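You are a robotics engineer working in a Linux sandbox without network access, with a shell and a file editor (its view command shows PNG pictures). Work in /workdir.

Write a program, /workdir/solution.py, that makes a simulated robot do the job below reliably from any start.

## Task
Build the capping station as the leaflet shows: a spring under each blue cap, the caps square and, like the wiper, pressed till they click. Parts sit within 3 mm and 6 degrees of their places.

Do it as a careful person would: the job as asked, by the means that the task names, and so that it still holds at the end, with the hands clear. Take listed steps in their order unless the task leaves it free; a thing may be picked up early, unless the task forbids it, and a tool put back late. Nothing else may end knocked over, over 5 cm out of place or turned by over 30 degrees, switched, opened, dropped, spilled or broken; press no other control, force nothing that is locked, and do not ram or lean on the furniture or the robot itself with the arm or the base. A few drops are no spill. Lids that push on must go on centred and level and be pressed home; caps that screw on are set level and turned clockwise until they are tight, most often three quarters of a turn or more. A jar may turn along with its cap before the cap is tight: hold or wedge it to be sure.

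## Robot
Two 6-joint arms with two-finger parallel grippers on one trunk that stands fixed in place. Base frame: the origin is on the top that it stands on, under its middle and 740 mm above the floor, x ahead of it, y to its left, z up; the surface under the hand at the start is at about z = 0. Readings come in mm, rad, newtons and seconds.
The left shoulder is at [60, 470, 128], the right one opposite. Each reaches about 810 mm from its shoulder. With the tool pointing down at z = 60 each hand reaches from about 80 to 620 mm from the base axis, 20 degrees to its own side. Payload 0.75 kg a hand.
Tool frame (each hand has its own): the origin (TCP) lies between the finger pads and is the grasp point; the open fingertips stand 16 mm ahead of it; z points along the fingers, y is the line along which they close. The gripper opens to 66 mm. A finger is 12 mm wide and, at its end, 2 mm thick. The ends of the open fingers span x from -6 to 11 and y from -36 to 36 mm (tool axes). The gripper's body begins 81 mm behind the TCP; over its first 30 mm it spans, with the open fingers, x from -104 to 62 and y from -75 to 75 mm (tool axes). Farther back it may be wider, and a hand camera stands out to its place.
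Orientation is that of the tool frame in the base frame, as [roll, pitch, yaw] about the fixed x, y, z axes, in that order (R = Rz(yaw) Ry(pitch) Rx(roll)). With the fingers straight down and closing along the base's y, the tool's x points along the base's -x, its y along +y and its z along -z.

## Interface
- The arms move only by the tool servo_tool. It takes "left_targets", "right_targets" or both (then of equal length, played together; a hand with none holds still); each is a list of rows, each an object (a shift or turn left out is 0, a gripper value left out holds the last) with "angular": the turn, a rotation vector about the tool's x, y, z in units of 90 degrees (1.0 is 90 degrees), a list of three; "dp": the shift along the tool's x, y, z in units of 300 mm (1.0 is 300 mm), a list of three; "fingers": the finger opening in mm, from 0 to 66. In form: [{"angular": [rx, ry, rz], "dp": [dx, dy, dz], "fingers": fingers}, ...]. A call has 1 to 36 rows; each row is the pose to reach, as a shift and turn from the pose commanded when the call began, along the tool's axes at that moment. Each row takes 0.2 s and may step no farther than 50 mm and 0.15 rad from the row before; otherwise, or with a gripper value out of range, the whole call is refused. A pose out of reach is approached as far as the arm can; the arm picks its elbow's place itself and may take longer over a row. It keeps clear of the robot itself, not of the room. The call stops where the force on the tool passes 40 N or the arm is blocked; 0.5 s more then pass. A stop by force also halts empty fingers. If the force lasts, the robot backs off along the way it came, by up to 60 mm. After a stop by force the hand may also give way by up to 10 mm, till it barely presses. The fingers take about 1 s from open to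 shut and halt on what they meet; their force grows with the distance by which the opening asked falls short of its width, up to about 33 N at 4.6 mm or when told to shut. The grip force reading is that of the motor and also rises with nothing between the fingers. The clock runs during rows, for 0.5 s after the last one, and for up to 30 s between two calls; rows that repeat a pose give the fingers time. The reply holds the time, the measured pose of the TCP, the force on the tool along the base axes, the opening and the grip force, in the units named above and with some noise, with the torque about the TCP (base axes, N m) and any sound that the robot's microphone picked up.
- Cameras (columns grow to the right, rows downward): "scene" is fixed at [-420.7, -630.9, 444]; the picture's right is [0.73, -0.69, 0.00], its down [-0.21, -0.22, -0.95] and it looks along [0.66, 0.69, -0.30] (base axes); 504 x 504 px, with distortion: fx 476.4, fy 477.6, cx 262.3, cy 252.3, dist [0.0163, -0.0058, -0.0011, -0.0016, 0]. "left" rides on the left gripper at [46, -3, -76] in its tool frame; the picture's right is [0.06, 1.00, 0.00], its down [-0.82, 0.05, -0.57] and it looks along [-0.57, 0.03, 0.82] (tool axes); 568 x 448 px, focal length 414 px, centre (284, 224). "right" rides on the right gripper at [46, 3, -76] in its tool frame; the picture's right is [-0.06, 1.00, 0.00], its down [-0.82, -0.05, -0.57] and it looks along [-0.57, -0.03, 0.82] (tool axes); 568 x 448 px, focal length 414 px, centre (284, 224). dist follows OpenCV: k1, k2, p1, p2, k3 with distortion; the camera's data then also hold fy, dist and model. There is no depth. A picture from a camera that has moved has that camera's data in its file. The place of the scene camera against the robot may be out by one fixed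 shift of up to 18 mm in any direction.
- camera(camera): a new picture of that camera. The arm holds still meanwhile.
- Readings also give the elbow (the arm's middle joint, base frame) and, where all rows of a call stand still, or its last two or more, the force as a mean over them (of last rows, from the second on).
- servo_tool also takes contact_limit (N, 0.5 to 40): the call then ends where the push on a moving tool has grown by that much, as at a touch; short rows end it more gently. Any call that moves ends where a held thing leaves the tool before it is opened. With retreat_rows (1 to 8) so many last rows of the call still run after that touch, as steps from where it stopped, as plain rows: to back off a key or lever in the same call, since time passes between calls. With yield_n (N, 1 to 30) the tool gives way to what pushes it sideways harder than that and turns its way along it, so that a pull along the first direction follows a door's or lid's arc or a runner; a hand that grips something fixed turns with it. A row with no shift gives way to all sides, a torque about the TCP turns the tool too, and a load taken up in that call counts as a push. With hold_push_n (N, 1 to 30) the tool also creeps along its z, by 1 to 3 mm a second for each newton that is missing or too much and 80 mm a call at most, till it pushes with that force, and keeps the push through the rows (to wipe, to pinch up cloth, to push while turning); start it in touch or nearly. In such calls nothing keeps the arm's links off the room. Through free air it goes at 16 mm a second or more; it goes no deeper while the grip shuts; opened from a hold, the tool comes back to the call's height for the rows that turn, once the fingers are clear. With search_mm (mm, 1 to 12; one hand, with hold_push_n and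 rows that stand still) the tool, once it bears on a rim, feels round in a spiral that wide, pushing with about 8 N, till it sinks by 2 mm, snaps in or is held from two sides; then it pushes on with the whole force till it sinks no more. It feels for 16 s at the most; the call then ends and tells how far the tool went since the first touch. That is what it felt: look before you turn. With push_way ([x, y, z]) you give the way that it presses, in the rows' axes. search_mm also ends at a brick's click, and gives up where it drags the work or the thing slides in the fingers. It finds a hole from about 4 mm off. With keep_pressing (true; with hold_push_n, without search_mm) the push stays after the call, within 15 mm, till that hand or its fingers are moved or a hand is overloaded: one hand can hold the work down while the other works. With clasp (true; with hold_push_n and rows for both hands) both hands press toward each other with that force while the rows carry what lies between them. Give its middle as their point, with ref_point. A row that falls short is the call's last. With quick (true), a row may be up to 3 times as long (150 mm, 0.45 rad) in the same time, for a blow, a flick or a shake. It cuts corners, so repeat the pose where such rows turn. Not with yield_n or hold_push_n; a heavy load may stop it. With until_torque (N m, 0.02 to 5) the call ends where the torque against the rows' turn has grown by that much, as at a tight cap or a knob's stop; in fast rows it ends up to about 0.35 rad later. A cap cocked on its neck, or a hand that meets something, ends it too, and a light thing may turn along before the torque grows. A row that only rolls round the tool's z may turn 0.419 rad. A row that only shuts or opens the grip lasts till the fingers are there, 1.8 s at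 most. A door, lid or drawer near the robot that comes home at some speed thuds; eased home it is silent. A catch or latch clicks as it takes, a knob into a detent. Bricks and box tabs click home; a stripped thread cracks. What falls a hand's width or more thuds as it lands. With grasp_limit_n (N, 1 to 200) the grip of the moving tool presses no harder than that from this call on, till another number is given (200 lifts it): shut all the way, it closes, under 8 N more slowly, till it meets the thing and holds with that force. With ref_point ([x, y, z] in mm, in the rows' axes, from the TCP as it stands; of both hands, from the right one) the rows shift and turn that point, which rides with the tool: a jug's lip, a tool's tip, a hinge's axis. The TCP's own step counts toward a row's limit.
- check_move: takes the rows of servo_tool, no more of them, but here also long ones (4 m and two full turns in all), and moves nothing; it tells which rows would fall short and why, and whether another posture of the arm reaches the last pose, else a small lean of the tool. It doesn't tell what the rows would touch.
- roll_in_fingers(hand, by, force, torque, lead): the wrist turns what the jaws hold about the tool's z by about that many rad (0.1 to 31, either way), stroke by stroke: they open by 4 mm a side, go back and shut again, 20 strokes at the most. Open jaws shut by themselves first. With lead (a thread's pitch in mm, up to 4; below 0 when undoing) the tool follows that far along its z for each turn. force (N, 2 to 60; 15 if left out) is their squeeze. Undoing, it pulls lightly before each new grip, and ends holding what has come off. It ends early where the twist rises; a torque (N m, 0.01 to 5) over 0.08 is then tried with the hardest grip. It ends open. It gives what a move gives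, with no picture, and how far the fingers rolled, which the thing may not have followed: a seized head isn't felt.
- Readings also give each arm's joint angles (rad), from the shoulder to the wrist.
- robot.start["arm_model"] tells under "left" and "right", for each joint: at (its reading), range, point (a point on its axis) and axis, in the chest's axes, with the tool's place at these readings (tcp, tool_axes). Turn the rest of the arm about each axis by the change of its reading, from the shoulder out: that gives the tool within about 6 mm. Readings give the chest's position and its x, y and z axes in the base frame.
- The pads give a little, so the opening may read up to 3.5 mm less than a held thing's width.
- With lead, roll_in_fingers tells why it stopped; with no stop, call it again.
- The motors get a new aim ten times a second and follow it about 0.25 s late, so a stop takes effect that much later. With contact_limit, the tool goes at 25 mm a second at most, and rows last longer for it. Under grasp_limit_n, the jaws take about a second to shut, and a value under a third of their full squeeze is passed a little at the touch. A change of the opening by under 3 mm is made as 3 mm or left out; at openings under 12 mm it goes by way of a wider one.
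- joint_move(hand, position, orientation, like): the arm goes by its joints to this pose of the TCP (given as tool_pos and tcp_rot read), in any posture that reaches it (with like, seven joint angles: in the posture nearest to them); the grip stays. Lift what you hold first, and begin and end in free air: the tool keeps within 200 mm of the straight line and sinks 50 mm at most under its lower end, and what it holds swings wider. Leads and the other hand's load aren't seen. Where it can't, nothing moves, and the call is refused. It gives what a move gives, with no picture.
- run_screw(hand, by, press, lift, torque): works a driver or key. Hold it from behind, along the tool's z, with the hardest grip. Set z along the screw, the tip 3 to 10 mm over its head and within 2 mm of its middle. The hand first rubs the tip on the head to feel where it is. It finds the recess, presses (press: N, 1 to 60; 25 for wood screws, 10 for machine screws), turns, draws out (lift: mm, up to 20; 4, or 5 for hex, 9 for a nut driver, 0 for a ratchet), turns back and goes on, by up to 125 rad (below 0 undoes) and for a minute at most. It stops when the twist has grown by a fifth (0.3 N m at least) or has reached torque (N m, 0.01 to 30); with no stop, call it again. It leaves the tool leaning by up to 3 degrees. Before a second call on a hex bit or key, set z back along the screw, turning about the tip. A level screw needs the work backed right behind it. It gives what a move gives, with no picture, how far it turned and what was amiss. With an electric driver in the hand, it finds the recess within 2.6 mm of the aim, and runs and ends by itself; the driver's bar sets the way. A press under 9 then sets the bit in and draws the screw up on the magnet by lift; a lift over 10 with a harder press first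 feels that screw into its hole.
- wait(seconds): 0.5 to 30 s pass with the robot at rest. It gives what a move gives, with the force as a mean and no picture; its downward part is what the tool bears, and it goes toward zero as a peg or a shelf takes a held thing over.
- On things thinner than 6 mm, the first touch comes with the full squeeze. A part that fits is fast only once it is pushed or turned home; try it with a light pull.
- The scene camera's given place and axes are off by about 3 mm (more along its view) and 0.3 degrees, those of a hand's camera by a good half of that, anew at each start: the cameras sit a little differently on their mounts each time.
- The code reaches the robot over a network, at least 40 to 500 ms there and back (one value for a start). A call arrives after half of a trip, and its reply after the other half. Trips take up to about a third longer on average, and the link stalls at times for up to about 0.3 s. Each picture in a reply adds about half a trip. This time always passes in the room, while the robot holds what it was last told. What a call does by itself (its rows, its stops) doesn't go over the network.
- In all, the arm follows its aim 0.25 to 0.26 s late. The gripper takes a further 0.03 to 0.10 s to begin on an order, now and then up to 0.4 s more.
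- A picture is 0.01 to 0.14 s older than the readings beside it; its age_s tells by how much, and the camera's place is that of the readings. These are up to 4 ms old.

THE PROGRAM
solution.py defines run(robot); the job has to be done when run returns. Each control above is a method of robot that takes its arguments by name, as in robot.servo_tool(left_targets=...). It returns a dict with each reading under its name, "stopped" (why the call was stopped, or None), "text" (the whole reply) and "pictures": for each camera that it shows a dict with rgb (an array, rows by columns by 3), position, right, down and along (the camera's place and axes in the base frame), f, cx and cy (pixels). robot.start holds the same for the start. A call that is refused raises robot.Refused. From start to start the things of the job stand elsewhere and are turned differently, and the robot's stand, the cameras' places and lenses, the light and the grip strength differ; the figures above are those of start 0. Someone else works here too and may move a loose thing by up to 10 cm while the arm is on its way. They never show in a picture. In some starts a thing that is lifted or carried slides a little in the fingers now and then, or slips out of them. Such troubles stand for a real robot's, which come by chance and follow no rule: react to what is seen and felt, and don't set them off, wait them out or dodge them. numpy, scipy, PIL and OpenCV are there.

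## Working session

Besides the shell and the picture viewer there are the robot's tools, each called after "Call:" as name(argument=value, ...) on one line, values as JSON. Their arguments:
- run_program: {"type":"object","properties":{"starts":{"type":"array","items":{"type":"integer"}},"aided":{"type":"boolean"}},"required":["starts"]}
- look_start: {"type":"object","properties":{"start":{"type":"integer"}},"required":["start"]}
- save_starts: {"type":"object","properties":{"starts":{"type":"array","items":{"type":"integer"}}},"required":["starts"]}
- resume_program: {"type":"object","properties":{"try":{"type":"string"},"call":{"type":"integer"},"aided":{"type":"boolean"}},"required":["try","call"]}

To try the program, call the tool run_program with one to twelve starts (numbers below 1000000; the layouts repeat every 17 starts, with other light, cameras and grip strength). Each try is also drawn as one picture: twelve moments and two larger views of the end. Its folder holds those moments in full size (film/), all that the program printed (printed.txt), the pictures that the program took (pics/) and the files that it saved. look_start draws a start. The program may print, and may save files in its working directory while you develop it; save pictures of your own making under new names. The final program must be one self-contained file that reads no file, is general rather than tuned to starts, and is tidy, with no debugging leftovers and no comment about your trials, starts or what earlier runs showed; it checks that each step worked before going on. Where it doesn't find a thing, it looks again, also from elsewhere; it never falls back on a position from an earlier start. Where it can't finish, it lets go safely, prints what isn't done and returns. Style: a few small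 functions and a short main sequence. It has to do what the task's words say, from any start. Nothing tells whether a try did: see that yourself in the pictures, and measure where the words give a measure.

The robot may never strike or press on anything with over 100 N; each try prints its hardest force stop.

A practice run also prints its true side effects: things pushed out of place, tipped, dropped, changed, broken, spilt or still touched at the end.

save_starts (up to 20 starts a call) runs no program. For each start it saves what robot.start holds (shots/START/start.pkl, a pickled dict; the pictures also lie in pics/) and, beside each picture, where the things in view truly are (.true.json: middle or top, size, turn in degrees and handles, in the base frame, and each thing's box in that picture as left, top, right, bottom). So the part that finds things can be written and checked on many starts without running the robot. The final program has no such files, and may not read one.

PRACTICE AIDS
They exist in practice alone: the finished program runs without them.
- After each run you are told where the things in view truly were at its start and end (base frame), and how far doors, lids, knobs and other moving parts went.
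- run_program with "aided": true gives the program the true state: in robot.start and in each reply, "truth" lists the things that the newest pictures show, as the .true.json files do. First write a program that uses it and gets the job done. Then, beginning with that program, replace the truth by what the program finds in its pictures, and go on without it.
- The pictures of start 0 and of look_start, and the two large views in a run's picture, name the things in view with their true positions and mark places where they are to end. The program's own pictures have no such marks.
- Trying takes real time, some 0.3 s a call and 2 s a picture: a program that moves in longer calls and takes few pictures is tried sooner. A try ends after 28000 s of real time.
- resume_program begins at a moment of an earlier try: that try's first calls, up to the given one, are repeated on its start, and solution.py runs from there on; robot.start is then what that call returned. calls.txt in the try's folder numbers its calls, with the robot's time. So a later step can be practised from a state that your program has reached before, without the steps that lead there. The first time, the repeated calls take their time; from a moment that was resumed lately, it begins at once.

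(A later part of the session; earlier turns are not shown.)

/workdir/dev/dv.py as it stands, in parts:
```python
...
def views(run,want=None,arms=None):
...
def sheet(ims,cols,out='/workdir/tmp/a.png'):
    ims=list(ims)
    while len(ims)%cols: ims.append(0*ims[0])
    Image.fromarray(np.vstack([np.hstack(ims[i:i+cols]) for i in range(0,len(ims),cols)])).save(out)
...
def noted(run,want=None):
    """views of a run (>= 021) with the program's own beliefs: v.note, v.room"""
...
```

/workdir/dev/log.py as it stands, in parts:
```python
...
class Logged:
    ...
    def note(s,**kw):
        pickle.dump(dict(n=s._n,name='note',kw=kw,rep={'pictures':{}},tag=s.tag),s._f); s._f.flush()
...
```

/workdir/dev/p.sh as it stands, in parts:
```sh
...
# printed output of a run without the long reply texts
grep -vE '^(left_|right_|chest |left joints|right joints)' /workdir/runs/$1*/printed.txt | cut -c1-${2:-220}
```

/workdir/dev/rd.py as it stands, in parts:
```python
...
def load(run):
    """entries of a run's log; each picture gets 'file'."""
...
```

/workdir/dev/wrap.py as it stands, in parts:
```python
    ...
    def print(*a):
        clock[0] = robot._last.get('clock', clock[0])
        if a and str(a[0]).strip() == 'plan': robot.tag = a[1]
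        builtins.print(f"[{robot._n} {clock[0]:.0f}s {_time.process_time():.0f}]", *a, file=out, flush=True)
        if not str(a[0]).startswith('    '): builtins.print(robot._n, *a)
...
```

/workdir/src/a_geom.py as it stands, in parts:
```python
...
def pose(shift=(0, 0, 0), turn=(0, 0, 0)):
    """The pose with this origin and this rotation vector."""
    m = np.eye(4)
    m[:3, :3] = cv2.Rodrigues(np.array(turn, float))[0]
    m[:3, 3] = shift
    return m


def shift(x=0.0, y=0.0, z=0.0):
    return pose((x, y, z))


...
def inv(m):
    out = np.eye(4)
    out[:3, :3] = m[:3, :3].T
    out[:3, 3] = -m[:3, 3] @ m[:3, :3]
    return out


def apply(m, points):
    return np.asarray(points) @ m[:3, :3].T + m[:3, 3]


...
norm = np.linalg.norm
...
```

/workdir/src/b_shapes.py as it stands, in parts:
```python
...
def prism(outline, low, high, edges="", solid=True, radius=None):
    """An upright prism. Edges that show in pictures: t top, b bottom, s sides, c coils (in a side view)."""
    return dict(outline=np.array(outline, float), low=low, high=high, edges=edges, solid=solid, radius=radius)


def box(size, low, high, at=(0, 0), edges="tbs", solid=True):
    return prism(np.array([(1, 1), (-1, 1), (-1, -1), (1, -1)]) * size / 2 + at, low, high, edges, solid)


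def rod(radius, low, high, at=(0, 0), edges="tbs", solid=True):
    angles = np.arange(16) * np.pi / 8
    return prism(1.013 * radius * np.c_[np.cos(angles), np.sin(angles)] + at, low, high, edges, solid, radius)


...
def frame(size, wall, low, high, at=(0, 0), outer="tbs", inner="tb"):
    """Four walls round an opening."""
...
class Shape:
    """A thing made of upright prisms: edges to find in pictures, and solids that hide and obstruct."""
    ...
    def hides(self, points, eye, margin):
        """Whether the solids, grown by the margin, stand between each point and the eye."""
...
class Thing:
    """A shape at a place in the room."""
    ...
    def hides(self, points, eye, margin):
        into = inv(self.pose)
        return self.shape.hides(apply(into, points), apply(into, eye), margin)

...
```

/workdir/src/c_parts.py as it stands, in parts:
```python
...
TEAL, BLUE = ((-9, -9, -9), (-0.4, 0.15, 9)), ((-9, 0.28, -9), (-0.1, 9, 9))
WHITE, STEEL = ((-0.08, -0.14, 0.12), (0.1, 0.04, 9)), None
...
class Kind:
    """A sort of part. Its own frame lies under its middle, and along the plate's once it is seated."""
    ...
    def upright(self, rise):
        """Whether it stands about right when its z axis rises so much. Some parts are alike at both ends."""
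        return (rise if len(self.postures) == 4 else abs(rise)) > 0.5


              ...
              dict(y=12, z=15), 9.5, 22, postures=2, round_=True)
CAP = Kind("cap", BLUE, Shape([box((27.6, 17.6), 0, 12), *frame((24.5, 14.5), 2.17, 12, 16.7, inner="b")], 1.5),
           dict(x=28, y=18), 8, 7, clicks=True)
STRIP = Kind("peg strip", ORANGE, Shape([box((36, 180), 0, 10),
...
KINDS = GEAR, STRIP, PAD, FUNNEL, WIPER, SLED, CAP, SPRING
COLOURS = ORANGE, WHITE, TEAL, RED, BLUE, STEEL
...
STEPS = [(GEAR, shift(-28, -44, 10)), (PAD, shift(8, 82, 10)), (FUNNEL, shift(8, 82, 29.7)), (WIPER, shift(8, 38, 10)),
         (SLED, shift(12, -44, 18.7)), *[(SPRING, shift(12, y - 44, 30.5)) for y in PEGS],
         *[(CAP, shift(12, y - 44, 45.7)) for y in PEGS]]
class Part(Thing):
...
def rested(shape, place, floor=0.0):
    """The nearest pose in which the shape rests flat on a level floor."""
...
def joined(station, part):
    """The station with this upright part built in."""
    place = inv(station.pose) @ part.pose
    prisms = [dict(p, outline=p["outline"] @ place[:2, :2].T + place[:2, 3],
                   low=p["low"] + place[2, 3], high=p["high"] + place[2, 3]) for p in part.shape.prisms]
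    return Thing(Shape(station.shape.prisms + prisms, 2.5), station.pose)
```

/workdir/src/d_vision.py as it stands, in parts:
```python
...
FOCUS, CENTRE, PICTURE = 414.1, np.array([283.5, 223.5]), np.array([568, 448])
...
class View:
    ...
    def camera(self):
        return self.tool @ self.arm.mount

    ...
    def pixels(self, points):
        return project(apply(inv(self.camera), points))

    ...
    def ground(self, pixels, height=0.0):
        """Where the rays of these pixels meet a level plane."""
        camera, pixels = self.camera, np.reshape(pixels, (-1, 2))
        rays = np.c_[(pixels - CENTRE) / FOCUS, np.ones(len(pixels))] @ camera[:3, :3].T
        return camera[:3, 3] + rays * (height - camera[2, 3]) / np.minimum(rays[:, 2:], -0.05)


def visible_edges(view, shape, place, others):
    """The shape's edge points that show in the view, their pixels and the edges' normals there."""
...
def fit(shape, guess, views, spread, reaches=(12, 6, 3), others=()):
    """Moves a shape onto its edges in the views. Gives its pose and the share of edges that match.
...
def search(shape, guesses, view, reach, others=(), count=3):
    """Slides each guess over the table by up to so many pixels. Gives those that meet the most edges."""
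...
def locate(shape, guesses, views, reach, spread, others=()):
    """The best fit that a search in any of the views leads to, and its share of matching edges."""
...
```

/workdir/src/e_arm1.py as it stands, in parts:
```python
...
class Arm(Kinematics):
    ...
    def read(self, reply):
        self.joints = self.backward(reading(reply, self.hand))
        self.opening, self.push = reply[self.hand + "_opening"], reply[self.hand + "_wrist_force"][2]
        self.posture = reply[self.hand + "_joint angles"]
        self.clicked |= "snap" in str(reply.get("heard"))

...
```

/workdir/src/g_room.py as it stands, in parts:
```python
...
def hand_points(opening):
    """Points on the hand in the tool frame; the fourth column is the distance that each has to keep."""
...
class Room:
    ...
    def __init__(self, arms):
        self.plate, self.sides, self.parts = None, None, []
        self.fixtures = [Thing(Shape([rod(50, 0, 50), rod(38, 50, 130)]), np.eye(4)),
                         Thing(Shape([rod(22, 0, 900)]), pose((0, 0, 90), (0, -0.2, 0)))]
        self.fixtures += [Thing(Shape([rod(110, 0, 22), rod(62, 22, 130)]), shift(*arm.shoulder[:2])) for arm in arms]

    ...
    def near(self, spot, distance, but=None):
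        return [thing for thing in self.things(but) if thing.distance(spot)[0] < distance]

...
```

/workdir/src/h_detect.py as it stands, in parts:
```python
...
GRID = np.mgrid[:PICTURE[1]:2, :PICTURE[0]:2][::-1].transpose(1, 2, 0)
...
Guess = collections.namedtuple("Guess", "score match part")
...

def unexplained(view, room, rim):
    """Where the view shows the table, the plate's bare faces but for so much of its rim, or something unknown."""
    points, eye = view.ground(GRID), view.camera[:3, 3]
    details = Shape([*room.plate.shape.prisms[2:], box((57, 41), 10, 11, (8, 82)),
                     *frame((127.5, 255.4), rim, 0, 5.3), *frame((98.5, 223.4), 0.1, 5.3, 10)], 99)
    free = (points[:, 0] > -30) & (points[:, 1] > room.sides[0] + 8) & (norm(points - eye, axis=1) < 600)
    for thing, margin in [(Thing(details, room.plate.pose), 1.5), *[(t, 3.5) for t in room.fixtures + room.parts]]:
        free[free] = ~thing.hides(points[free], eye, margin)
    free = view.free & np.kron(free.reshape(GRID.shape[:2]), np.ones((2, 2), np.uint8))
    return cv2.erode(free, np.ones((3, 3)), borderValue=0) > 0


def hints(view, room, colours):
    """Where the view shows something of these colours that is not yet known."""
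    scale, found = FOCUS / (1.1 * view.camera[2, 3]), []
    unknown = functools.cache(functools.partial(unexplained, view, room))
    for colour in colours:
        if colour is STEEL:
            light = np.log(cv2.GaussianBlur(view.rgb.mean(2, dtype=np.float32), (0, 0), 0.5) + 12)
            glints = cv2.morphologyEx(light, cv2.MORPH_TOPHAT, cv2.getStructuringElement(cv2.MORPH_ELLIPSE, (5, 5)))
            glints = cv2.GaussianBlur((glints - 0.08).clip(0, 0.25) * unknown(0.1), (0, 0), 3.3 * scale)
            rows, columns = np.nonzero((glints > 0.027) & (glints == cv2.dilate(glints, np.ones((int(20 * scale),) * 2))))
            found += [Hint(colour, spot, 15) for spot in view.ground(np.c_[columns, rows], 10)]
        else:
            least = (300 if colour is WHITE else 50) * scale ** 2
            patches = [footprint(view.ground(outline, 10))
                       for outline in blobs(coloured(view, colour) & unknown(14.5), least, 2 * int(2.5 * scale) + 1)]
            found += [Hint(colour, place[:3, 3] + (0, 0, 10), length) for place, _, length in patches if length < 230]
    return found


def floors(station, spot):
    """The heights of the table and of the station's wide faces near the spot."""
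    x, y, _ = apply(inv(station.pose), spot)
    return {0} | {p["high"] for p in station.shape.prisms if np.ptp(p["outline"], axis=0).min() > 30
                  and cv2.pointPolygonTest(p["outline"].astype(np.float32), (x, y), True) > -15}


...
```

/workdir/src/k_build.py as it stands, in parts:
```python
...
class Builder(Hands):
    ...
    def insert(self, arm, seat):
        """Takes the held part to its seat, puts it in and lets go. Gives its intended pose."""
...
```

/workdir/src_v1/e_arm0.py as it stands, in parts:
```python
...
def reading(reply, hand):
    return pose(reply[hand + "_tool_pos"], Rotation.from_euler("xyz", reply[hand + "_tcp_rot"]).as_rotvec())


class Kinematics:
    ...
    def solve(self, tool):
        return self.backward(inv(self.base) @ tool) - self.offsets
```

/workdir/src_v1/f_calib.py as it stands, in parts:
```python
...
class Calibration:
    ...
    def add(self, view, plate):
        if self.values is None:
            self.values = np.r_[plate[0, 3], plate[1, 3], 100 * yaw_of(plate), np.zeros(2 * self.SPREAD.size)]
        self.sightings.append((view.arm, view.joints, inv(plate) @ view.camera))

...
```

```bash
cd /workdir; export OMP_NUM_THREADS=1 OPENBLAS_NUM_THREADS=1; cat > tmp/t63.py <<'E'
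# poses near the centre post: refused or not
import sys; sys.path.insert(0,'dev'); from dv import *
for d in sorted(glob.glob('runs/02[1456]*')):
    try: L=rd.load(d[5:])
    except Exception: continue
    for e in L:
        r=e['rep']
        if e['name']!='servo_tool': continue
        h='left' if 'left_targets' in e['kw'] else 'right'; T=reading(r,h)
        P=hand_points(round(r[h+'_opening'])); W=apply(T,P[:,:3]); rad=np.hypot(W[:,0],W[:,1]); bad="robot's body" in r['text']
        if rad.min()<(90 if bad else 68):
            f=P[:,2]>-60; k=rad.argmin(); kf=np.where(f,rad,999).argmin(); kb=np.where(~f,rad,999).argmin()
            print(d[5:],e['n'],bad,T[:3,3].round(),'z',T[:3,2].round(2),'y',T[:3,1].round(1),'fing',round(rad[kf]),round(W[kf,2]),'body',round(rad[kb]),round(W[kb,2]),P[kb,:3],round(r[h+'_opening']))
E
python tmp/t63.py | awk '{k=$1" "$3" "$(NF-4)$(NF-3)$(NF-2); if ($3=="True" || c[k]++%5==0) print}' | cut -c1-170 | head -50
```

```text
021_start103 29 False [  60. -222.  268.] z [-0.   -0.44 -0.9 ] y [-1.  0.  0.] fing 179 306 body 68 338 [-117.   24. -136.] 66
021_start104 14 False [ 60. 221. 268.] z [-0.    0.44 -0.9 ] y [ 1.  0. -0.] fing 177 306 body 67 338 [-117.  -24. -136.] 66
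021_start104 29 False [  61. -221.  269.] z [-0.   -0.44 -0.9 ] y [-1. -0.  0.] fing 178 307 body 67 339 [-117.   24. -136.] 66
021_start104 417 False [102. -62.  62.] z [ 0.01 -0.01 -1.  ] y [-0.  1. -0.] fing 76 96 body 63 155 [ 63.  12. -94.] 30
021_start104 424 False [100. -63.  22.] z [ 0.01 -0.02 -1.  ] y [-0.  1. -0.] fing 78 56 body 62 115 [ 63.  12. -94.] 10
021_start105 14 False [ 60. 221. 268.] z [ 0.    0.44 -0.9 ] y [1. 0. 0.] fing 178 306 body 67 339 [-117.  -24. -136.] 66
021_start105 29 False [  62. -220.  269.] z [-0.   -0.44 -0.9 ] y [-1.  0. -0.] fing 177 307 body 68 340 [-117.   24. -136.] 66
021_start105 72 False [122. -56.  73.] z [-0.07  0.   -1.  ] y [-0.8 -0.6  0.1] fing 91 113 body 48 174 [-117.   24.  -94.] 66
021_start105 133 False [105. -72.  65.] z [ 0.02 -0.02 -1.  ] y [1.  0.2 0. ] fing 78 99 body 61 167 [  26.  -76. -104.] 33
021_start105 140 False [103. -72.  69.] z [ 0.02 -0.01 -1.  ] y [1.  0.2 0. ] fing 83 103 body 62 172 [  26.  -76. -104.] 13
021_start105 184 False [38. 94. 74.] z [ 0.01 -0.02 -1.  ] y [-0.6  0.8 -0. ] fing 58 111 body 50 145 [ 63. -12. -70.] 66
021_start105 191 False [35. 94. 69.] z [ 0.01 -0.01 -1.  ] y [-0.6  0.8 -0. ] fing 56 105 body 51 140 [ 63. -12. -70.] 46
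021_start106 14 False [ 59. 221. 268.] z [-0.    0.44 -0.9 ] y [ 1.  0. -0.] fing 177 306 body 66 338 [-117.  -24. -136.] 66
021_start106 29 False [  60. -220.  268.] z [ 0.   -0.44 -0.9 ] y [-1.  0. -0.] fing 176 305 body 66 338 [-117.   24. -136.] 66
021_start107 14 False [ 60. 221. 269.] z [ 0.    0.44 -0.9 ] y [1. 0. 0.] fing 178 307 body 67 339 [-117.  -24. -136.] 66
021_start107 29 False [  60. -222.  268.] z [-0.   -0.44 -0.9 ] y [-1.  0. -0.] fing 178 306 body 67 338 [-117.   24. -136.] 66
021_start107 741 False [ 62. 220. 269.] z [ 0.    0.43 -0.9 ] y [ 1. -0. -0.] fing 178 308 body 66 341 [-117.  -24. -136.] 66
021_start107 769 False [  62. -218.  270.] z [ 0.05 -0.43 -0.9 ] y [-1.  -0.1 -0. ] fing 180 308 body 61 342 [-117.   24. -136.] 66
021_start107 795 False [106.  52. 223.] z [-0.01  0.09 -1.  ] y [1.  0.1 0. ] fing 52 273 body 34 323 [ -36.  -76. -104.] 66
021_start107 797 False [  9. 225. 269.] z [ 0.1   0.42 -0.9 ] y [ 1.  -0.2 -0. ] fing 179 307 body 60 341 [-117.   24. -136.] 66
021_start107 823 False [104. -47. 226.] z [ 0.04 -0.08 -1.  ] y [-1.  0. -0.] fing 46 275 body 24 324 [ -36.   76. -104.] 66
021_start107 825 False [  10. -222.  270.] z [ 0.15 -0.41 -0.9 ] y [-1.  -0.3 -0. ] fing 172 309 body 61 342 [-117.  -24. -136.] 66
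021_start108 14 False [ 60. 222. 268.] z [-0.    0.44 -0.9 ] y [ 1.  0. -0.] fing 178 306 body 68 339 [-117.  -24. -136.] 66
021_start108 29 False [  60. -222.  268.] z [-0.   -0.44 -0.9 ] y [-1.  0.  0.] fing 178 306 body 68 339 [-117.   24. -136.] 66
021_start108 142 False [135. -29.  66.] z [-0.03 -0.   -1.  ] y [-1.   0.1  0. ] fing 105 120 body 64 139 [ -5.  76. -71.] 11
021_start108 148 False [128. -72. 169.] z [-0.03 -0.01 -1.  ] y [-1.   0.2  0. ] fing 83 223 body 67 241 [-36.  76. -71.] 66
021_start108 193 False [ 81. -76. 133.] z [ 0.03  0.02 -1.  ] y [ 1. -0.  0.] fing 61 168 body 49 202 [ 26. -76. -71.] 35
021_start108 199 False [ 81. -71.  69.] z [ 0.03  0.05 -1.  ] y [ 1. -0.  0.] fing 54 104 body 46 139 [ 26. -76. -71.] 48
021_start108 202 False [  72. -116.  169.] z [-0.03 -0.01 -1.  ] y [-1.   0.1  0. ] fing 85 206 body 63 263 [-117.   24.  -94.] 66
021_start108 206 False [ 98. -92. 150.] z [-0.09  0.13 -0.99] y [-1.  -0.3  0.1] fing 96 191 body 51 261 [-117.   24.  -94.] 66
021_start108 215 False [ 80. -75.  51.] z [ 0.03  0.02 -1.  ] y [ 1. -0.  0.] fing 54 85 body 49 120 [ 26. -76. -71.] 58
021_start108 235 False [104.  70.  71.] z [ 0.03  0.03 -1.  ] y [-0.8  0.6 -0. ] fing 90 105 body 59 163 [ 63.  12. -94.] 66
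021_start108 242 False [100.  70.  67.] z [ 0.02  0.02 -1.  ] y [-0.8  0.6  0. ] fing 89 102 body 56 159 [ 63.  12. -94.] 46
021_start108 337 False [138. -30.  60.] z [-0.03  0.   -1.  ] y [-1.   0.3  0. ] fing 99 115 body 68 134 [ 26.  76. -71.] 30
021_start108 341 False [135. -30.  22.] z [-0.03 -0.   -1.  ] y [-1.   0.3  0. ] fing 97 76 body 66 95 [ -5.  76. -71.] 30
021_start108 396 False [135.  19.  18.] z [-0.03  0.   -1.  ] y [-1.   0.1  0. ] fing 97 72 body 59 92 [ 26.  76. -71.] 19
021_start108 399 False [135.  56. 168.] z [ 0.03  0.02 -1.  ] y [1.  0.1 0. ] fing 80 219 body 61 269 [ -36.  -76. -104.] 66
021_start108 426 False [112. -70. 170.] z [-0.03  0.   -1.  ] y [-1.   0.2  0. ] fing 69 207 body 51 244 [-36.  76. -71.] 66
021_start108 428 False [117. -28.  73.] z [-0.03  0.   -1.  ] y [ 0.8  0.6 -0. ] fing 66 109 body 63 146 [ 26. -76. -71.] 66
021_start108 437 False [121. -30.  23.] z [-0.03  0.   -1.  ] y [-0.7  0.8  0. ] fing 76 59 body 54 96 [ 26.  76. -71.] 30
021_start109 14 False [ 59. 221. 268.] z [-0.    0.44 -0.9 ] y [ 1.  0. -0.] fing 177 305 body 66 338 [-117.  -24. -136.] 66
021_start109 29 False [  60. -221.  267.] z [-0.   -0.44 -0.9 ] y [-1. -0.  0.] fing 179 306 body 67 338 [-117.   24. -136.] 66
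021_start110 13 False [ 61. 220. 268.] z [-0.    0.44 -0.9 ] y [ 1.  0. -0.] fing 177 306 body 67 338 [-117.  -24. -136.] 66
021_start110 28 False [  60. -220.  268.] z [-0.   -0.44 -0.9 ] y [-1.  0.  0.] fing 177 305 body 66 338 [-117.   24. -136.] 66
021_start111 14 False [ 59. 222. 268.] z [ 0.    0.44 -0.9 ] y [ 1. -0.  0.] fing 179 306 body 67 338 [-117.  -24. -136.] 66
021_start111 29 False [  62. -221.  267.] z [ 0.   -0.44 -0.9 ] y [-1. -0. -0.] fing 178 305 body 67 338 [-117.   24. -136.] 66
021_start111 113 False [147. -93.  71.] z [ 0.08 -0.04 -1.  ] y [-0.2 -1.   0. ] fing 133 102 body 49 196 [-117.  -24. -136.] 66
021_start112 14 False [ 59. 222. 268.] z [-0.    0.44 -0.9 ] y [1. 0. 0.] fing 178 306 body 67 338 [-117.  -24. -136.] 66
021_start112 29 False [  59. -221.  266.] z [-0.   -0.44 -0.9 ] y [-1. -0.  0.] fing 178 304 body 66 337 [-117.   24. -136.] 66
021_start112 310 False [ 96. -47.  62.] z [-0.02 -0.04 -1.  ] y [ 0.9  0.5 -0. ] fing 64 97 body 55 131 [ 63. -12. -70.] 30Traceback (most recent call last):
  File "/workdir/tmp/t63.py", line 13, in <module>
    print(d[5:],e['n'],bad,T[:3,3].round(),'z',T[:3,2].round(2),'y',T[:3,1].round(1),'fing',round(rad[kf]),round(W[kf,2]),'body',round(rad[kb]),round(W[kb,2]),P[kb,:3],round(r[h+'_opening']))
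    ~~~~~^^^^^^^^^^^^^^^^^^^^^^^^^^^^^^^^^^^^^^^^^^^^^^^^^^^^^^^^^^^^^^^^^^^^^^^^^^^^^^^^^^^^^^^^^^^^^^^^^^^^^^^^^^^^^^^^^^^^^^^^^^^^^^^^^^^^^^^^^^^^^^^^^^^^^^^^^^^^^^^^^^^^^^^^^^^^^^^^^^^^^^
BrokenPipeError: [Errno 32] Broken pipe
```

```bash
cd /workdir; export OMP_NUM_THREADS=1 OPENBLAS_NUM_THREADS=1; python tmp/t63.py > tmp/o3.txt; grep True tmp/o3.txt | cut -c1-150; echo; awk '$3=="False"' tmp/o3.txt | python -c "
import sys,re
R=[]
for l in sys.stdin:
    m=re.search(r'fing (\d+) (\d+) body (\d+) (\d+)',l); f,fz,b,bz=map(int,m.groups())
    R.append((f,fz,b,bz,l.strip()))
seen=set()
for r in sorted(R,key=lambda r:r[0])[:60]:
    k=r[4].split()[0]
    if r[1]<90 and k not in seen: seen.add(k); print(r[4][:140])
print()
seen=set()
for r in sorted([r for r in R if r[3]<135],key=lambda r:r[2])[:40]:
    k=r[4].split()[0]
    if k not in seen: seen.add(k); print(r[4][:140])
"
```

```text
024_start123 443 True [ 53. -61.  32.] z [-0.48  0.05 -0.87] y [-0.  -1.  -0.1] fing 50 78 body 44 172 [-117.  -24.  -94.] 36
026_start4 454 True [ 56. -61.  39.] z [-0.26  0.06 -0.96] y [0.  1.  0.1] fing 44 82 body 50 118 [ 26.  76. -71.] 36
026_start4 463 True [ 56. -62.  36.] z [-0.26  0.06 -0.97] y [0.  1.  0.1] fing 44 79 body 50 115 [ 26.  76. -71.] 36
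026_start4 473 True [ 52. -62.  26.] z [-0.49  0.05 -0.87] y [-0.  -1.  -0.1] fing 50 72 body 45 166 [-117.  -24.  -94.] 36

026_start4 456 False [ 55. -62.  39.] z [-0.26  0.05 -0.96] y [-0.   1.   0.1] fing 43 82 body 50 118 [ 26.  76. -71.] 36
024_start123 445 False [ 52. -63.  31.] z [-0.48  0.04 -0.87] y [-0. -1. -0.] fing 51 77 body 45 171 [-117.  -24.  -94.] 36
021_start108 214 False [ 81. -74.  49.] z [ 0.04  0.03 -1.  ] y [ 1. -0.  0.] fing 53 83 body 48 118 [ 26. -76. -71.] 58
021_start105 188 False [34. 92. 23.] z [ 0.01 -0.02 -1.  ] y [-0.6  0.8 -0. ] fing 54 59 body 50 93 [ 63. -12. -70.] 66
025_start207 198 False [35. 92. 22.] z [ 0.01 -0.02 -1.  ] y [-0.6  0.8 -0. ] fing 54 59 body 50 93 [ 63. -12. -70.] 66
026_start3 244 False [34. 94. 22.] z [ 0.01 -0.02 -1.  ] y [-0.6  0.8 -0. ] fing 54 59 body 51 93 [ 63. -12. -70.] 66

021_start108 197 False [ 81. -72.  31.] z [ 0.03  0.03 -1.  ] y [ 1. -0.  0.] fing 58 66 body 45 101 [ 26. -76. -71.] 35
025_start214 295 False [ 96. -46.  23.] z [-0.01 -0.03 -1.  ] y [ 0.8  0.6 -0. ] fing 68 59 body 47 92 [ 63. -12. -70.] 30
026_start1 189 False [100.  20.  39.] z [ 0.02 -0.03 -1.  ] y [-0.7  0.7 -0. ] fing 58 72 body 47 133 [ 63.  12. -94.] 58
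025_start206 297 False [ 91. -68.  24.] z [-0.01 -0.01 -1.  ] y [ 1.   0.1 -0. ] fing 66 59 body 48 128 [  26.  -76. -104.] 30
024_start120 208 False [101.  20.  39.] z [ 0.02 -0.03 -1.  ] y [-0.7  0.7 -0. ] fing 58 72 body 49 133 [ 63.  12. -94.] 58
026_start11 383 False [108. -24.  60.] z [-0.03  0.03 -1.  ] y [ 0.9  0.4 -0. ] fing 67 97 body 49 133 [ 26. -76. -71.] 19
021_start105 186 False [35. 92. 54.] z [ 0.01 -0.02 -1.  ] y [-0.6  0.8 -0. ] fing 53 91 body 50 125 [ 63. -12. -70.] 66
025_start207 196 False [36. 92. 54.] z [ 0.01 -0.03 -1.  ] y [-0.6  0.8 -0. ] fing 54 91 body 50 125 [ 63. -12. -70.] 66
```

```bash
cd /workdir; export OMP_NUM_THREADS=1 OPENBLAS_NUM_THREADS=1; python - <<'E'
import sys; sys.path.insert(0,'dev'); from sub import sub
sub('g_room.py','''Shape([rod(50, 0, 50), rod(38, 50, 130)])''','''Shape([rod(50, 0, 50), rod(46, 50, 82), rod(38, 82, 130)])''')
E
cat > dev/drops.py <<'E'
from dv import *
def drops(pat='026*'):
    """(name, kind, truth, views) of each deliberate drop"""
    kinds={k.name:k for k in KINDS}
    for d in sorted(glob.glob('/workdir/runs/'+pat)):
        run=d.split('/')[-1]; V=noted(run,lambda e:e['tag'] and e['tag'][0]=='drop'); seen=[]
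        for k in sorted({v.tag[1] for v in V}):
            W=[v for v in V if v.tag[1]==k]; t=W[0].tag[3]
            if list(t['centre']) in seen: continue
            seen.append(list(t['centre'])); t=min([u for u in W[-1].truth if u['name']==t['name']] or [t],key=lambda u:norm(np.subtract(u['centre'],t['centre'])))
            G=W[0].note['plate']@inv(shift(*np.round(W[0].note['plate'][:2,3]/25)*25)); t=dict(t,at=apply(G,t['centre']))
            yield f'{run[9:]}.{k}',kinds[W[0].tag[2]],t,W
E
cat > tmp/t64.py <<'E'
import sys; sys.path.insert(0,'dev'); from drops import *
ims=[]
for name,kind,t,V in drops():
    if name not in sys.argv[1].split(','): continue
    for v in V[:4]:
        c=v.pixels(t['at'][None])[0].astype(int); r=70 if kind.shape.size.max()<50 else 140; im=np.pad(v.rgb,((200,200),(200,200),(0,0)))[c[1]+200-r:c[1]+200+r,c[0]+200-r:c[0]+200+r]
        im=np.ascontiguousarray(cv2.resize(im,(200,200),interpolation=cv2.INTER_CUBIC)[::-1,::-1]); cv2.putText(im,f"{name} t{t['tilt']}",(3,14),0,.45,(255,255,0),1); ims.append(im)
    ims+=[0*ims[0]]*(4-len(V[:4]))
sheet(ims,8)
E
python tmp/t64.py 0.0,0.2,11.1,217.2,219.2,3.0,7.2,9.2,4.1,11.2
```

```text
(no output)
```

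View /workdir/tmp/a.png

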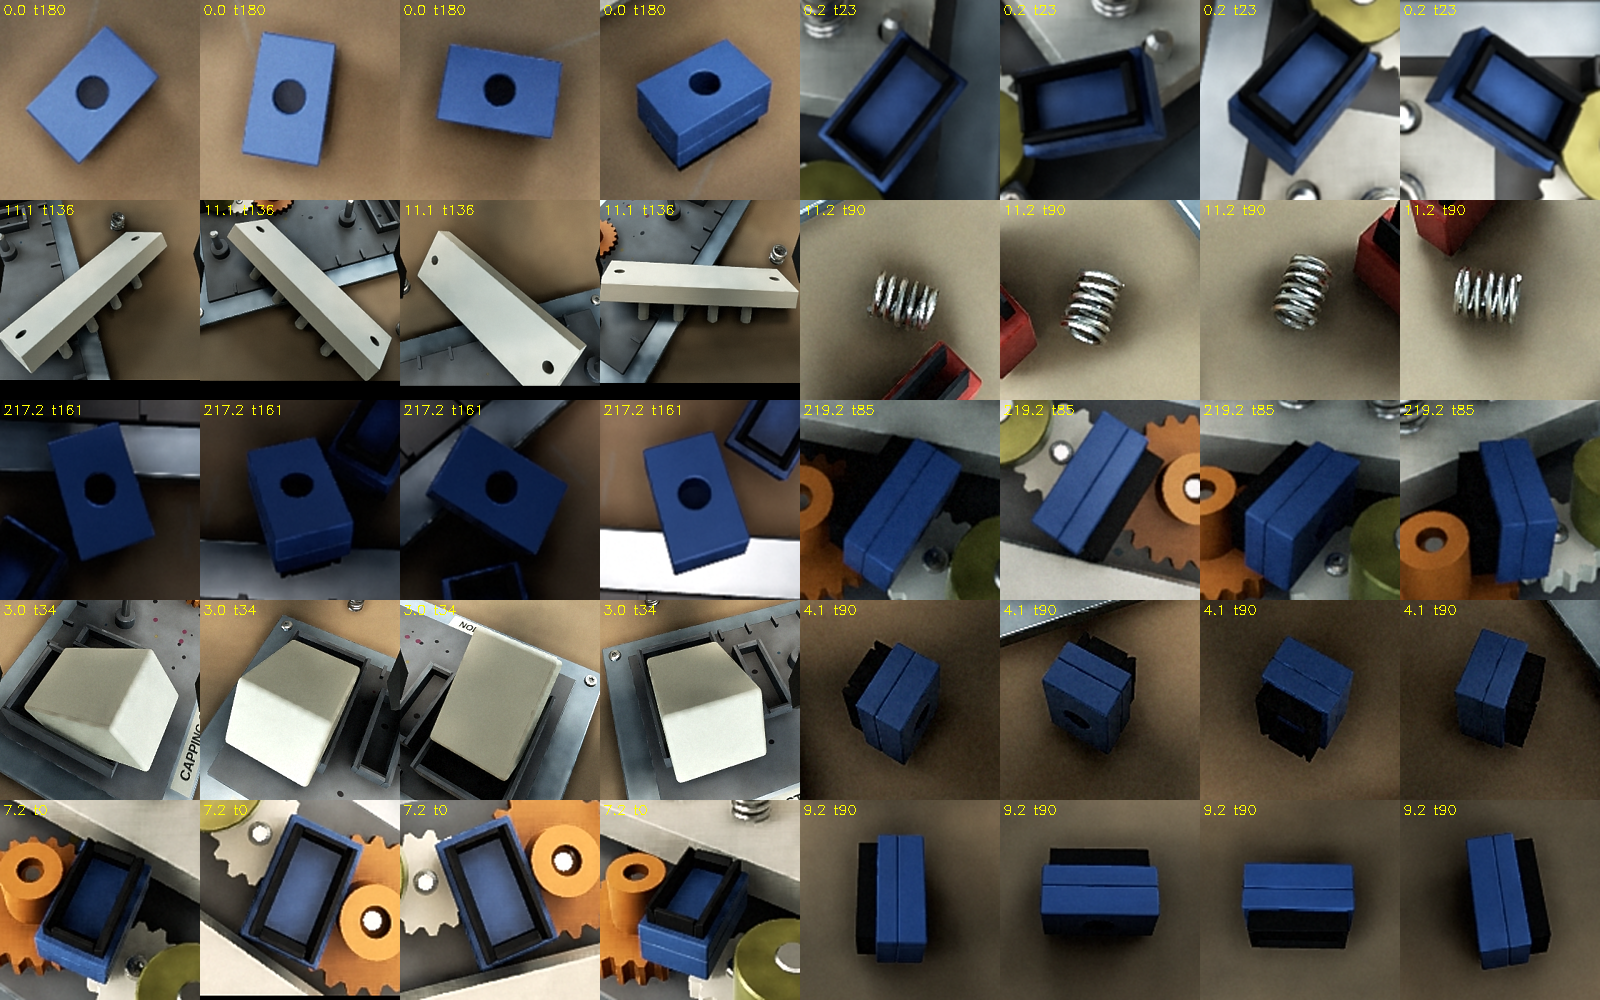

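```bash
cd /workdir; export OMP_NUM_THREADS=1 OPENBLAS_NUM_THREADS=1; cp -r src tmp/src_v8; python - <<'E'
import sys; sys.path.insert(0,'dev'); from sub import sub
sub('c_parts.py','''CAP = Kind("cap", BLUE, Shape([box((27.6, 17.6), 0, 12), *frame((24.5, 14.5), 2.17, 12, 16.7, inner="b")], 1.5),
''','''CAP = Kind("cap", BLUE, Shape([box((27.6, 17.6), 0, 12), rod(3.5, 0, 12, edges="b", solid=False),
                               *frame((24.5, 14.5), 2.17, 12, 16.7, inner="b")], 1.5),
''')
sub('c_parts.py','''    prisms = [dict(p, outline=p["outline"] @ place[:2, :2].T + place[:2, 3],
''','''    prisms = [dict(p, outline=p["outline"] @ place[:2, :2].T + place[:2, 3], colour=part.kind.colour,
''')
sub('h_detect.py','''def unexplained(view, room, rim):
    """Where the view shows the table, the plate's bare faces but for so much of its rim, or something unknown."""
    points, eye = view.ground(GRID), view.camera[:3, 3]
    details = Shape([*room.plate.shape.prisms[2:], box((57, 41), 10, 11, (8, 82)),
                     *frame((127.5, 255.4), rim, 0, 5.3), *frame((98.5, 223.4), 0.1, 5.3, 10)], 99)
    free = (points[:, 0] > -30) & (points[:, 1] > room.sides[0] + 8) & (norm(points - eye, axis=1) < 600)
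    for thing, margin in [(Thing(details, room.plate.pose), 1.5), *[(t, 3.5) for t in room.fixtures + room.parts]]:
        free[free] = ~thing.hides(points[free], eye, margin)
''','''def unexplained(view, room, colour):
    """Where the view shows nothing known that might pass for this colour. Anything that shines may pass for white."""
    points, eye, shiny = view.ground(GRID), view.camera[:3, 3], colour in (WHITE, STEEL)
    details = [p for p in room.plate.shape.prisms[2:] if p.get("colour") is colour or shiny and not p.get("colour")]
    details += [*frame((127.5, 255.4), 14.5 if colour is WHITE else 0.1, 0, 5.3), *frame((98.5, 223.4), 0.1, 5.3, 10)]
    others = room.fixtures + [part for part in room.parts if shiny or part.kind.colour is colour]
    free = (points[:, 0] > -30) & (points[:, 1] > room.sides[0] + 8) & (norm(points - eye, axis=1) < 600)
    for thing, margin in [(Thing(Shape(details, 99), room.plate.pose), 1.5), *[(other, 3.5) for other in others]]:
        free[free] = ~thing.hides(points[free], eye, margin)
''')
sub('h_detect.py','''    unknown = functools.cache(functools.partial(unexplained, view, room))
    for colour in colours:
''','''    for colour in colours:
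        unknown = unexplained(view, room, colour)
''')
sub('h_detect.py','unknown(0.1)','unknown'); sub('h_detect.py','unknown(14.5)','unknown')
E
cat > tmp/t65.py <<'E'
# false hints on or near the station in logged views
import sys,collections; sys.path.insert(0,'dev'); from dv import *
names=dict(zip(range(6),'orange white teal red blue steel'.split())); C=collections.Counter(); N=0; out=[]
for d in sorted(glob.glob('runs/'+sys.argv[1])):
    V=noted(d[5:],lambda e:e['by'] in('seated','looks','see') and e['n']>45 and e['n']%2==0)
    for v in V:
        P=v.room.plate.pose
        if norm(v.ground(CENTRE+(0,-60))[0]-P[:3,3])>150 or not v.truth: continue
        N+=1; G=P@inv(shift(*np.round(P[:2,3]/25)*25)); T=[(KA[t['name']].colour,apply(G,t['centre']),KA[t['name']].shape.size.max()) for t in v.truth if t['name'] in KA]
        built=[apply(P@s,k.shape.middle) for k,s in STEPS[:v.note['done']]]
        for k,c in enumerate(COLOURS):
            for h in hints(v,v.room,[c]):
                l=apply(inv(P),h.spot)
                if abs(l[0])<100 and abs(l[1])<160 and not any(col is c and all(norm(p-b)>4 for b in built) and norm(v.pixels(p[None])-v.pixels(h.spot[None]))<15+1.5*s for col,p,s in T):
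                    C[names[k]]+=1; out.append((names[k],d[5:],v.n,v.note['done'],l.round(),round(h.size),v.pixels(h.spot[None])[0].round()))
print(N,C); pickle.dump(out,open(sys.argv[2],'wb'))
E
(python tmp/t65.py '025_start20*' tmp/f1.pkl & python tmp/t65.py '025_start21[0-4]' tmp/f2.pkl; wait); python - <<'E'
import pickle,collections
O=pickle.load(open('/workdir/tmp/f1.pkl','rb'))+pickle.load(open('/workdir/tmp/f2.pkl','rb'))
for c in 'orange white teal red blue steel'.split():
    o=[x for x in O if x[0]==c]; print(c,len(o),collections.Counter(x[1][9:] for x in o),collections.Counter(x[3] for x in o))
E
```

```text
49 Counter({'steel': 19})
74 Counter({'steel': 31, 'white': 3})
orange 0 Counter() Counter()
white 3 Counter({'212': 1, '213': 1, '214': 1}) Counter({2: 1, 0: 1, 3: 1})
teal 0 Counter() Counter()
red 0 Counter() Counter()
blue 0 Counter() Counter()
steel 50 Counter({'213': 12, '209': 9, '210': 9, '214': 7, '207': 6, '206': 4, '212': 3}) Counter({11: 11, 12: 9, 10: 8, 0: 7, 7: 4, 5: 3, 8: 2, 9: 2, 3: 2, 6: 1, 4: 1})
```

```bash
cd /workdir; python - <<'E'
import pickle,collections
O=pickle.load(open('/workdir/tmp/f1.pkl','rb'))+pickle.load(open('/workdir/tmp/f2.pkl','rb'))
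for x in O:
    if x[3]<10 : print(x[0],x[1][9:],*x[2:5],x[5],x[6])
E
```

```text
steel 206 64 0 [  93. -152.   10.] 15 [449. 355.]
steel 207 46 0 [ -84. -134.   10.] 15 [392. 349.]
steel 207 50 0 [ -81. -135.   10.] 15 [190. 237.]
steel 207 74 0 [ -90. -133.   10.] 15 [169. 168.]
steel 207 76 0 [ -88. -131.   10.] 15 [263. 219.]
steel 207 298 5 [ 9. 86. 10.] 15 [393. 242.]
steel 207 352 7 [ 33. 142.  10.] 15 [431. 368.]
steel 209 48 0 [-1. 96. 10.] 15 [160. 236.]
steel 209 62 0 [98. 12. 10.] 15 [330. 286.]
steel 209 342 6 [ 35. 145.  10.] 15 [264. 374.]
steel 209 372 7 [  6. 142.  10.] 15 [475. 360.]
steel 209 372 7 [ 30. 142.  10.] 15 [437. 373.]
steel 210 296 5 [ 9. 55. 10.] 15 [455. 101.]
steel 210 418 8 [ 14. 157.  10.] 15 [481. 399.]
steel 210 438 9 [ 34. 140.  10.] 15 [260. 328.]
white 212 200 2 [-4.  2. 10.] 41 [70. 24.]
steel 212 378 9 [ 34. 138.  10.] 15 [262. 313.]
white 213 118 0 [-0. -9. 10.] 74 [464. 360.]
steel 213 256 4 [ 29. 152.  10.] 15 [231. 393.]
steel 213 286 5 [15. 88. 10.] 15 [182. 257.]
steel 214 202 3 [-18. -51.  10.] 15 [246. 394.]
white 214 206 3 [  7. -33.  10.] 110 [208. 394.]
steel 214 206 3 [-19. -52.  10.] 15 [237. 425.]
steel 214 342 7 [ 17. 143.  10.] 15 [208. 386.]
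steel 214 358 8 [ 39. 141.  10.] 15 [191. 390.]
```

```bash
cd /workdir; export OMP_NUM_THREADS=1 OPENBLAS_NUM_THREADS=1; python - <<'E'
import sys; sys.path.insert(0,'dev'); from sub import sub
sub('h_detect.py','''    details = [p for p in room.plate.shape.prisms[2:] if p.get("colour") is colour or shiny and not p.get("colour")]
''','''    details = [p for p in room.plate.shape.prisms[2:] if p["colour"] is colour or shiny and p["colour"] is not WHITE]
''')
sub('b_shapes.py','''edges=edges, solid=solid, radius=radius)''','''edges=edges, solid=solid, radius=radius, colour=None)''')
s=open('src/h_detect.py').read(); s=s[:s.index('def floors(')]+'''def floors(station, view, pixel):
    """The heights of the table, and of the station's wide faces that a thing at this pixel may stand on."""
    def under(face):
        x, y, _ = apply(inv(station.pose), view.ground(pixel, face["high"] + 10)[0])
        return cv2.pointPolygonTest(face["outline"].astype(np.float32), (x, y), True) > -15

    return {0} | {p["high"] for p in station.shape.prisms if np.ptp(p["outline"], axis=0).min() > 30 and under(p)}


def crossing(views, spots):
    """Where the lines of sight from the views to these spots come closest."""
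    rays = [spot - view.camera[:3, 3] for view, spot in zip(views, spots)]
    across = [1.002 * np.eye(3) - np.outer(ray, ray) / (ray @ ray) for ray in rays]
    return np.linalg.solve(sum(across), sum(m @ spot for m, spot in zip(across, spots)))


def judge(kind, place, views, others):
    """How well a part at this pose explains the views, each of which may be a little off."""
    match = np.mean([fit(kind.shape, place, [view], (1, 1, 1, 0.01, 0.01, 0.01), (4, 3), others)[1] for view in views])
    length = np.mean([len(visible_edges(view, kind.shape, place, others)[0]) for view in views]) * kind.shape.step
    print("    is it", kind.name, place[2].round(2), round(match, 2), round((match - 0.3) * (2 * length) ** 0.25, 2))
    return Guess((match - 0.3) * (2 * length) ** 0.25 + 0.1 * kind.upright(place[2, 2]), match, Part(kind, place))


def level_guesses(kind, views, spots, room, others):
    """How the views are explained by a part that rests on one of its faces."""
    pixel = views[-1].pixels(spots[-1])
    for floor, posture in itertools.product(floors(room.plate, views[-1], pixel), kind.postures):
        lying = rested(kind.shape, posture, floor)
        x, y, z = apply(lying, kind.shape.middle)
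        spot, up = views[-1].ground(pixel, z)[0] * (1, 1, 0), abs(posture[2, :3])
        starts = [pose(spot, (0, 0, yaw)) @ shift(-x, -y) @ lying
                  for yaw in np.arange(0, np.pi * (2 - up[2]), 4 / norm(kind.shape.size))]
        place, _ = locate(kind.shape, starts, views, 22, np.r_[4 - 3 * up, 0.01 + 0.15 * up], others)
        yield judge(kind, rested(kind.shape, place, floor), views, others)


def askew_guess(kind, views, spots, others):
    """How the views are explained by a part that lies anyhow."""
    middle, spread = crossing(views, spots), (6, 6, 6, 0.3, 0.3, 0.3)
    starts = [pose(middle, turn) @ pose(-kind.shape.middle) for turn in Rotation.random(NN, 0).as_rotvec()]
    rough = [fit(kind.shape, start, [view], spread, RR, others)
             for view in views[-NV:] for start in search(kind.shape, starts, view, 20, others, NC)]
    fits = [fit(kind.shape, place, views, spread, (16, 8, 4, 3), others)
            for place, _ in sorted(rough, key=lambda found: -found[1])[:NF]]
    return max((judge(kind, place, views, others) for place, _ in fits), key=lambda guess: guess.score)


def identify(hint, views, spots, room):
    """The parts that may explain the hinted spots, one in each view, the likeliest first."""
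    kinds, others = [kind for kind in KINDS if kind.colour is hint.colour], room.near(hint.spot, 40 + hint.size / 2)
    found = [guess for kind in kinds for guess in level_guesses(kind, views, spots, room, others)]
    return sorted(found, key=lambda guess: -guess.score)
'''
open('src/h_detect.py','w').write(s)
E
cat > tmp/t66.py <<'E'
import sys,time; sys.path.insert(0,'dev'); from drops import *
S.print=lambda *a:0; S.NN,S.NV,S.NC,S.NF,S.RR=eval(sys.argv[2]) if len(sys.argv)>2 else (1500,2,40,12,(12,6,3))
def tell(g,t): return f"{g.part.kind.name[:3]} m{g.match:.2f} s{g.score:.2f} tilt{np.degrees(np.arccos(g.part.pose[2,2].clip(-1,1))):.0f} d{norm(g.part.middle-t['at']):.1f}"
for name,kind,t,V in drops():
    if sys.argv[1]!='all' and name not in sys.argv[1].split(','): continue
    room=V[0].room; spot=t['at']*(1,1,0)+(0,0,10); H=[min([h for h in hints(v,room,[kind.colour]) if norm(h.spot-spot)<50+h.size/2],key=lambda h:norm(h.spot-spot),default=None) for v in V]
    V=[v for v,h in zip(V,H) if h]; H=[h for h in H if h]; sp=[h.spot for h in H]
    if len(V)<2: print(name,'hints',len(V)); continue
    t0=time.time(); G=identify(H[-1],V,sp,room); t1=time.time(); out=''
    if G[0].match<.8 or sys.argv[1]!='all': out=tell(askew_guess(kind,V,sp,room.near(spot,40+H[-1].size/2)),t)+f" cross {norm(crossing(V,sp)-t['at']):.1f}"
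    print(name,kind.name,'tilt',t['tilt'],'z',t['centre'][2],len(V),'|',tell(G[0],t),'|',f"s{G[1].score:.2f}",'|',out,f'{t1-t0:.0f}s {time.time()-t1:.0f}s',flush=True)
E
python tmp/t66.py all
```

```text
0.0 cap tilt 180 z 9.0 4 | cap m0.92 s2.55 tilt180 d2.1 | s1.47 |  2s 0s
0.1 cap tilt 0 z 9.0 4 | cap m0.91 s3.17 tilt0 d2.6 | s1.62 |  3s 0s
0.2 cap tilt 23 z 39.0 4 | cap m0.54 s1.09 tilt90 d2.3 | s1.09 | cap m0.90 s3.09 tilt22 d2.6 cross 2.7 9s 9s
1.0 cap tilt 0 z 9.0 4 | cap m0.83 s2.79 tilt0 d1.8 | s1.44 |  3s 0s
1.2 cap tilt 0 z 9.0 4 | cap m0.79 s2.58 tilt0 d2.4 | s1.35 | cap m0.81 s2.65 tilt1 d2.6 cross 2.4 2s 7s
11.0 wiper tilt 0 z 16.0 4 | wip m0.88 s3.09 tilt0 d1.5 | s1.42 |  4s 0s
11.1 sled tilt 136 z 19.0 4 | sle m0.43 s0.73 tilt180 d11.6 | s0.51 | sle m0.69 s2.26 tilt136 d23.4 cross 36.1 19s 16s
11.2 spring tilt 90 z 6.0 4 | spr m0.71 s1.78 tilt90 d3.2 | s1.20 | spr m0.73 s1.82 tilt87 d3.2 cross 2.9 1s 11s
217.0 cap tilt 0 z 9.0 4 | cap m0.90 s3.09 tilt0 d1.7 | s1.84 |  2s 0s
217.1 cap tilt 0 z 9.0 4 | cap m0.92 s3.21 tilt0 d1.7 | s1.66 |  3s 0s
217.2 cap tilt 161 z 13.0 4 | cap m0.41 s0.50 tilt90 d8.3 | s0.38 | cap m0.82 s2.26 tilt167 d1.5 cross 20.7 8s 9s
219.0 cap tilt 180 z 9.0 4 | cap m0.93 s2.80 tilt180 d2.0 | s0.95 |  3s 0s
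219.1 cap tilt 178 z 9.0 4 | cap m0.93 s2.79 tilt180 d2.1 | s0.76 |  3s 0s
219.2 cap tilt 85 z 26.0 4 | cap m0.67 s1.70 tilt90 d2.6 | s0.98 | cap m0.87 s2.59 tilt85 d2.4 cross 4.4 10s 9s
219.3 cap tilt 0 z 9.0 4 | cap m0.86 s2.89 tilt0 d2.2 | s2.04 |  6s 0s
3.0 pad tilt 34 z 40.0 3 | pad m0.52 s1.21 tilt0 d9.3 | s0.92 | pad m0.81 s2.71 tilt35 d1.3 cross 18.1 52s 7s
4.0 cap tilt 90 z 9.0 4 | cap m0.91 s2.82 tilt90 d2.2 | s1.02 |  3s 0s
4.1 cap tilt 90 z 14.0 4 | cap m0.88 s2.79 tilt90 d1.6 | s0.65 |  3s 0s
4.2 cap tilt 0 z 9.0 4 | cap m0.88 s3.05 tilt0 d2.5 | s1.81 |  3s 0s
4.3 cap tilt 0 z 9.0 4 | cap m0.86 s2.93 tilt0 d2.0 | s1.79 |  3s 0s
7.2 cap tilt 0 z 26.0 4 | cap m0.92 s3.15 tilt0 d2.3 | s1.79 |  9s 0s
8.0 spring tilt 0 z 8.0 4 | spr m0.81 s2.04 tilt0 d1.8 | s0.74 |  1s 0s
8.1 spring tilt 0 z 8.0 4 | spr m0.84 s2.16 tilt0 d2.0 | s0.81 |  1s 0s
8.3 cap tilt 90 z 9.0 4 | cap m0.88 s2.76 tilt90 d1.5 | s1.34 |  2s 0s
9.0 cap tilt 90 z 14.0 4 | cap m0.94 s2.68 tilt90 d2.0 | s0.99 |  2s 0s
9.1 cap tilt 90 z 14.0 4 | cap m0.93 s3.01 tilt90 d1.8 | s0.70 |  2s 0s
9.2 cap tilt 90 z 9.0 4 | cap m0.95 s3.15 tilt90 d2.1 | s1.49 |  3s 0s
9.3 cap tilt 90 z 9.0 4 | cap m0.86 s2.65 tilt90 d2.5 | s1.35 |  3s 0s
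```

```bash
cd /workdir; python - <<'E'
import sys; sys.path.insert(0,'dev'); import rd
L=[e for e in rd.load('026_start8') if e['name']!='note']
for e in L:
    if 281<=e['n']<=288:
        r=e['rep']; print(e['n'],e['name'],{k:(len(v) if isinstance(v,list) and k.endswith('targets') else v) for k,v in e['kw'].items() if k in('left_targets','grasp_limit_n')},r.get('clock'),r.get('left_tool_pos'),r.get('left_opening'),r.get('left_finger_force'),r.get('heard'),r.get('stopped'))
E
```

```text
281 servo_tool {'left_targets': 10} 814.9 [426.8, 37.8, 24.3] 57.9 0.0 None None
282 servo_tool {'left_targets': 3} 816.3 [426.6, 37.9, 25.4] 57.9 0.1 None None
283 servo_tool {'left_targets': 1, 'grasp_limit_n': 200} 818.0 [426.7, 37.8, 25.7] 39.0 33.2 None None
284 servo_tool {'left_targets': 16} 819.9 [426.9, 37.5, 40.7] 5.1 0.1 None stopped in row 6 (left hand): the held thing left the tool; the commanded pose is now the measured one
285 servo_tool {'left_targets': 7} 822.2 [428.4, 35.7, 47.5] 0.0 26.3 None None
286 servo_tool {'left_targets': 1, 'grasp_limit_n': 200} 823.3 [428.4, 35.7, 47.8] 0.0 24.9 None None
287 servo_tool {'left_targets': 14} 826.9 [428.8, 34.5, 89.2] 0.0 25.2 None None
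288 servo_tool {} 828.2 [428.9, 34.4, 89.7] 0.0 25.5 None None
```

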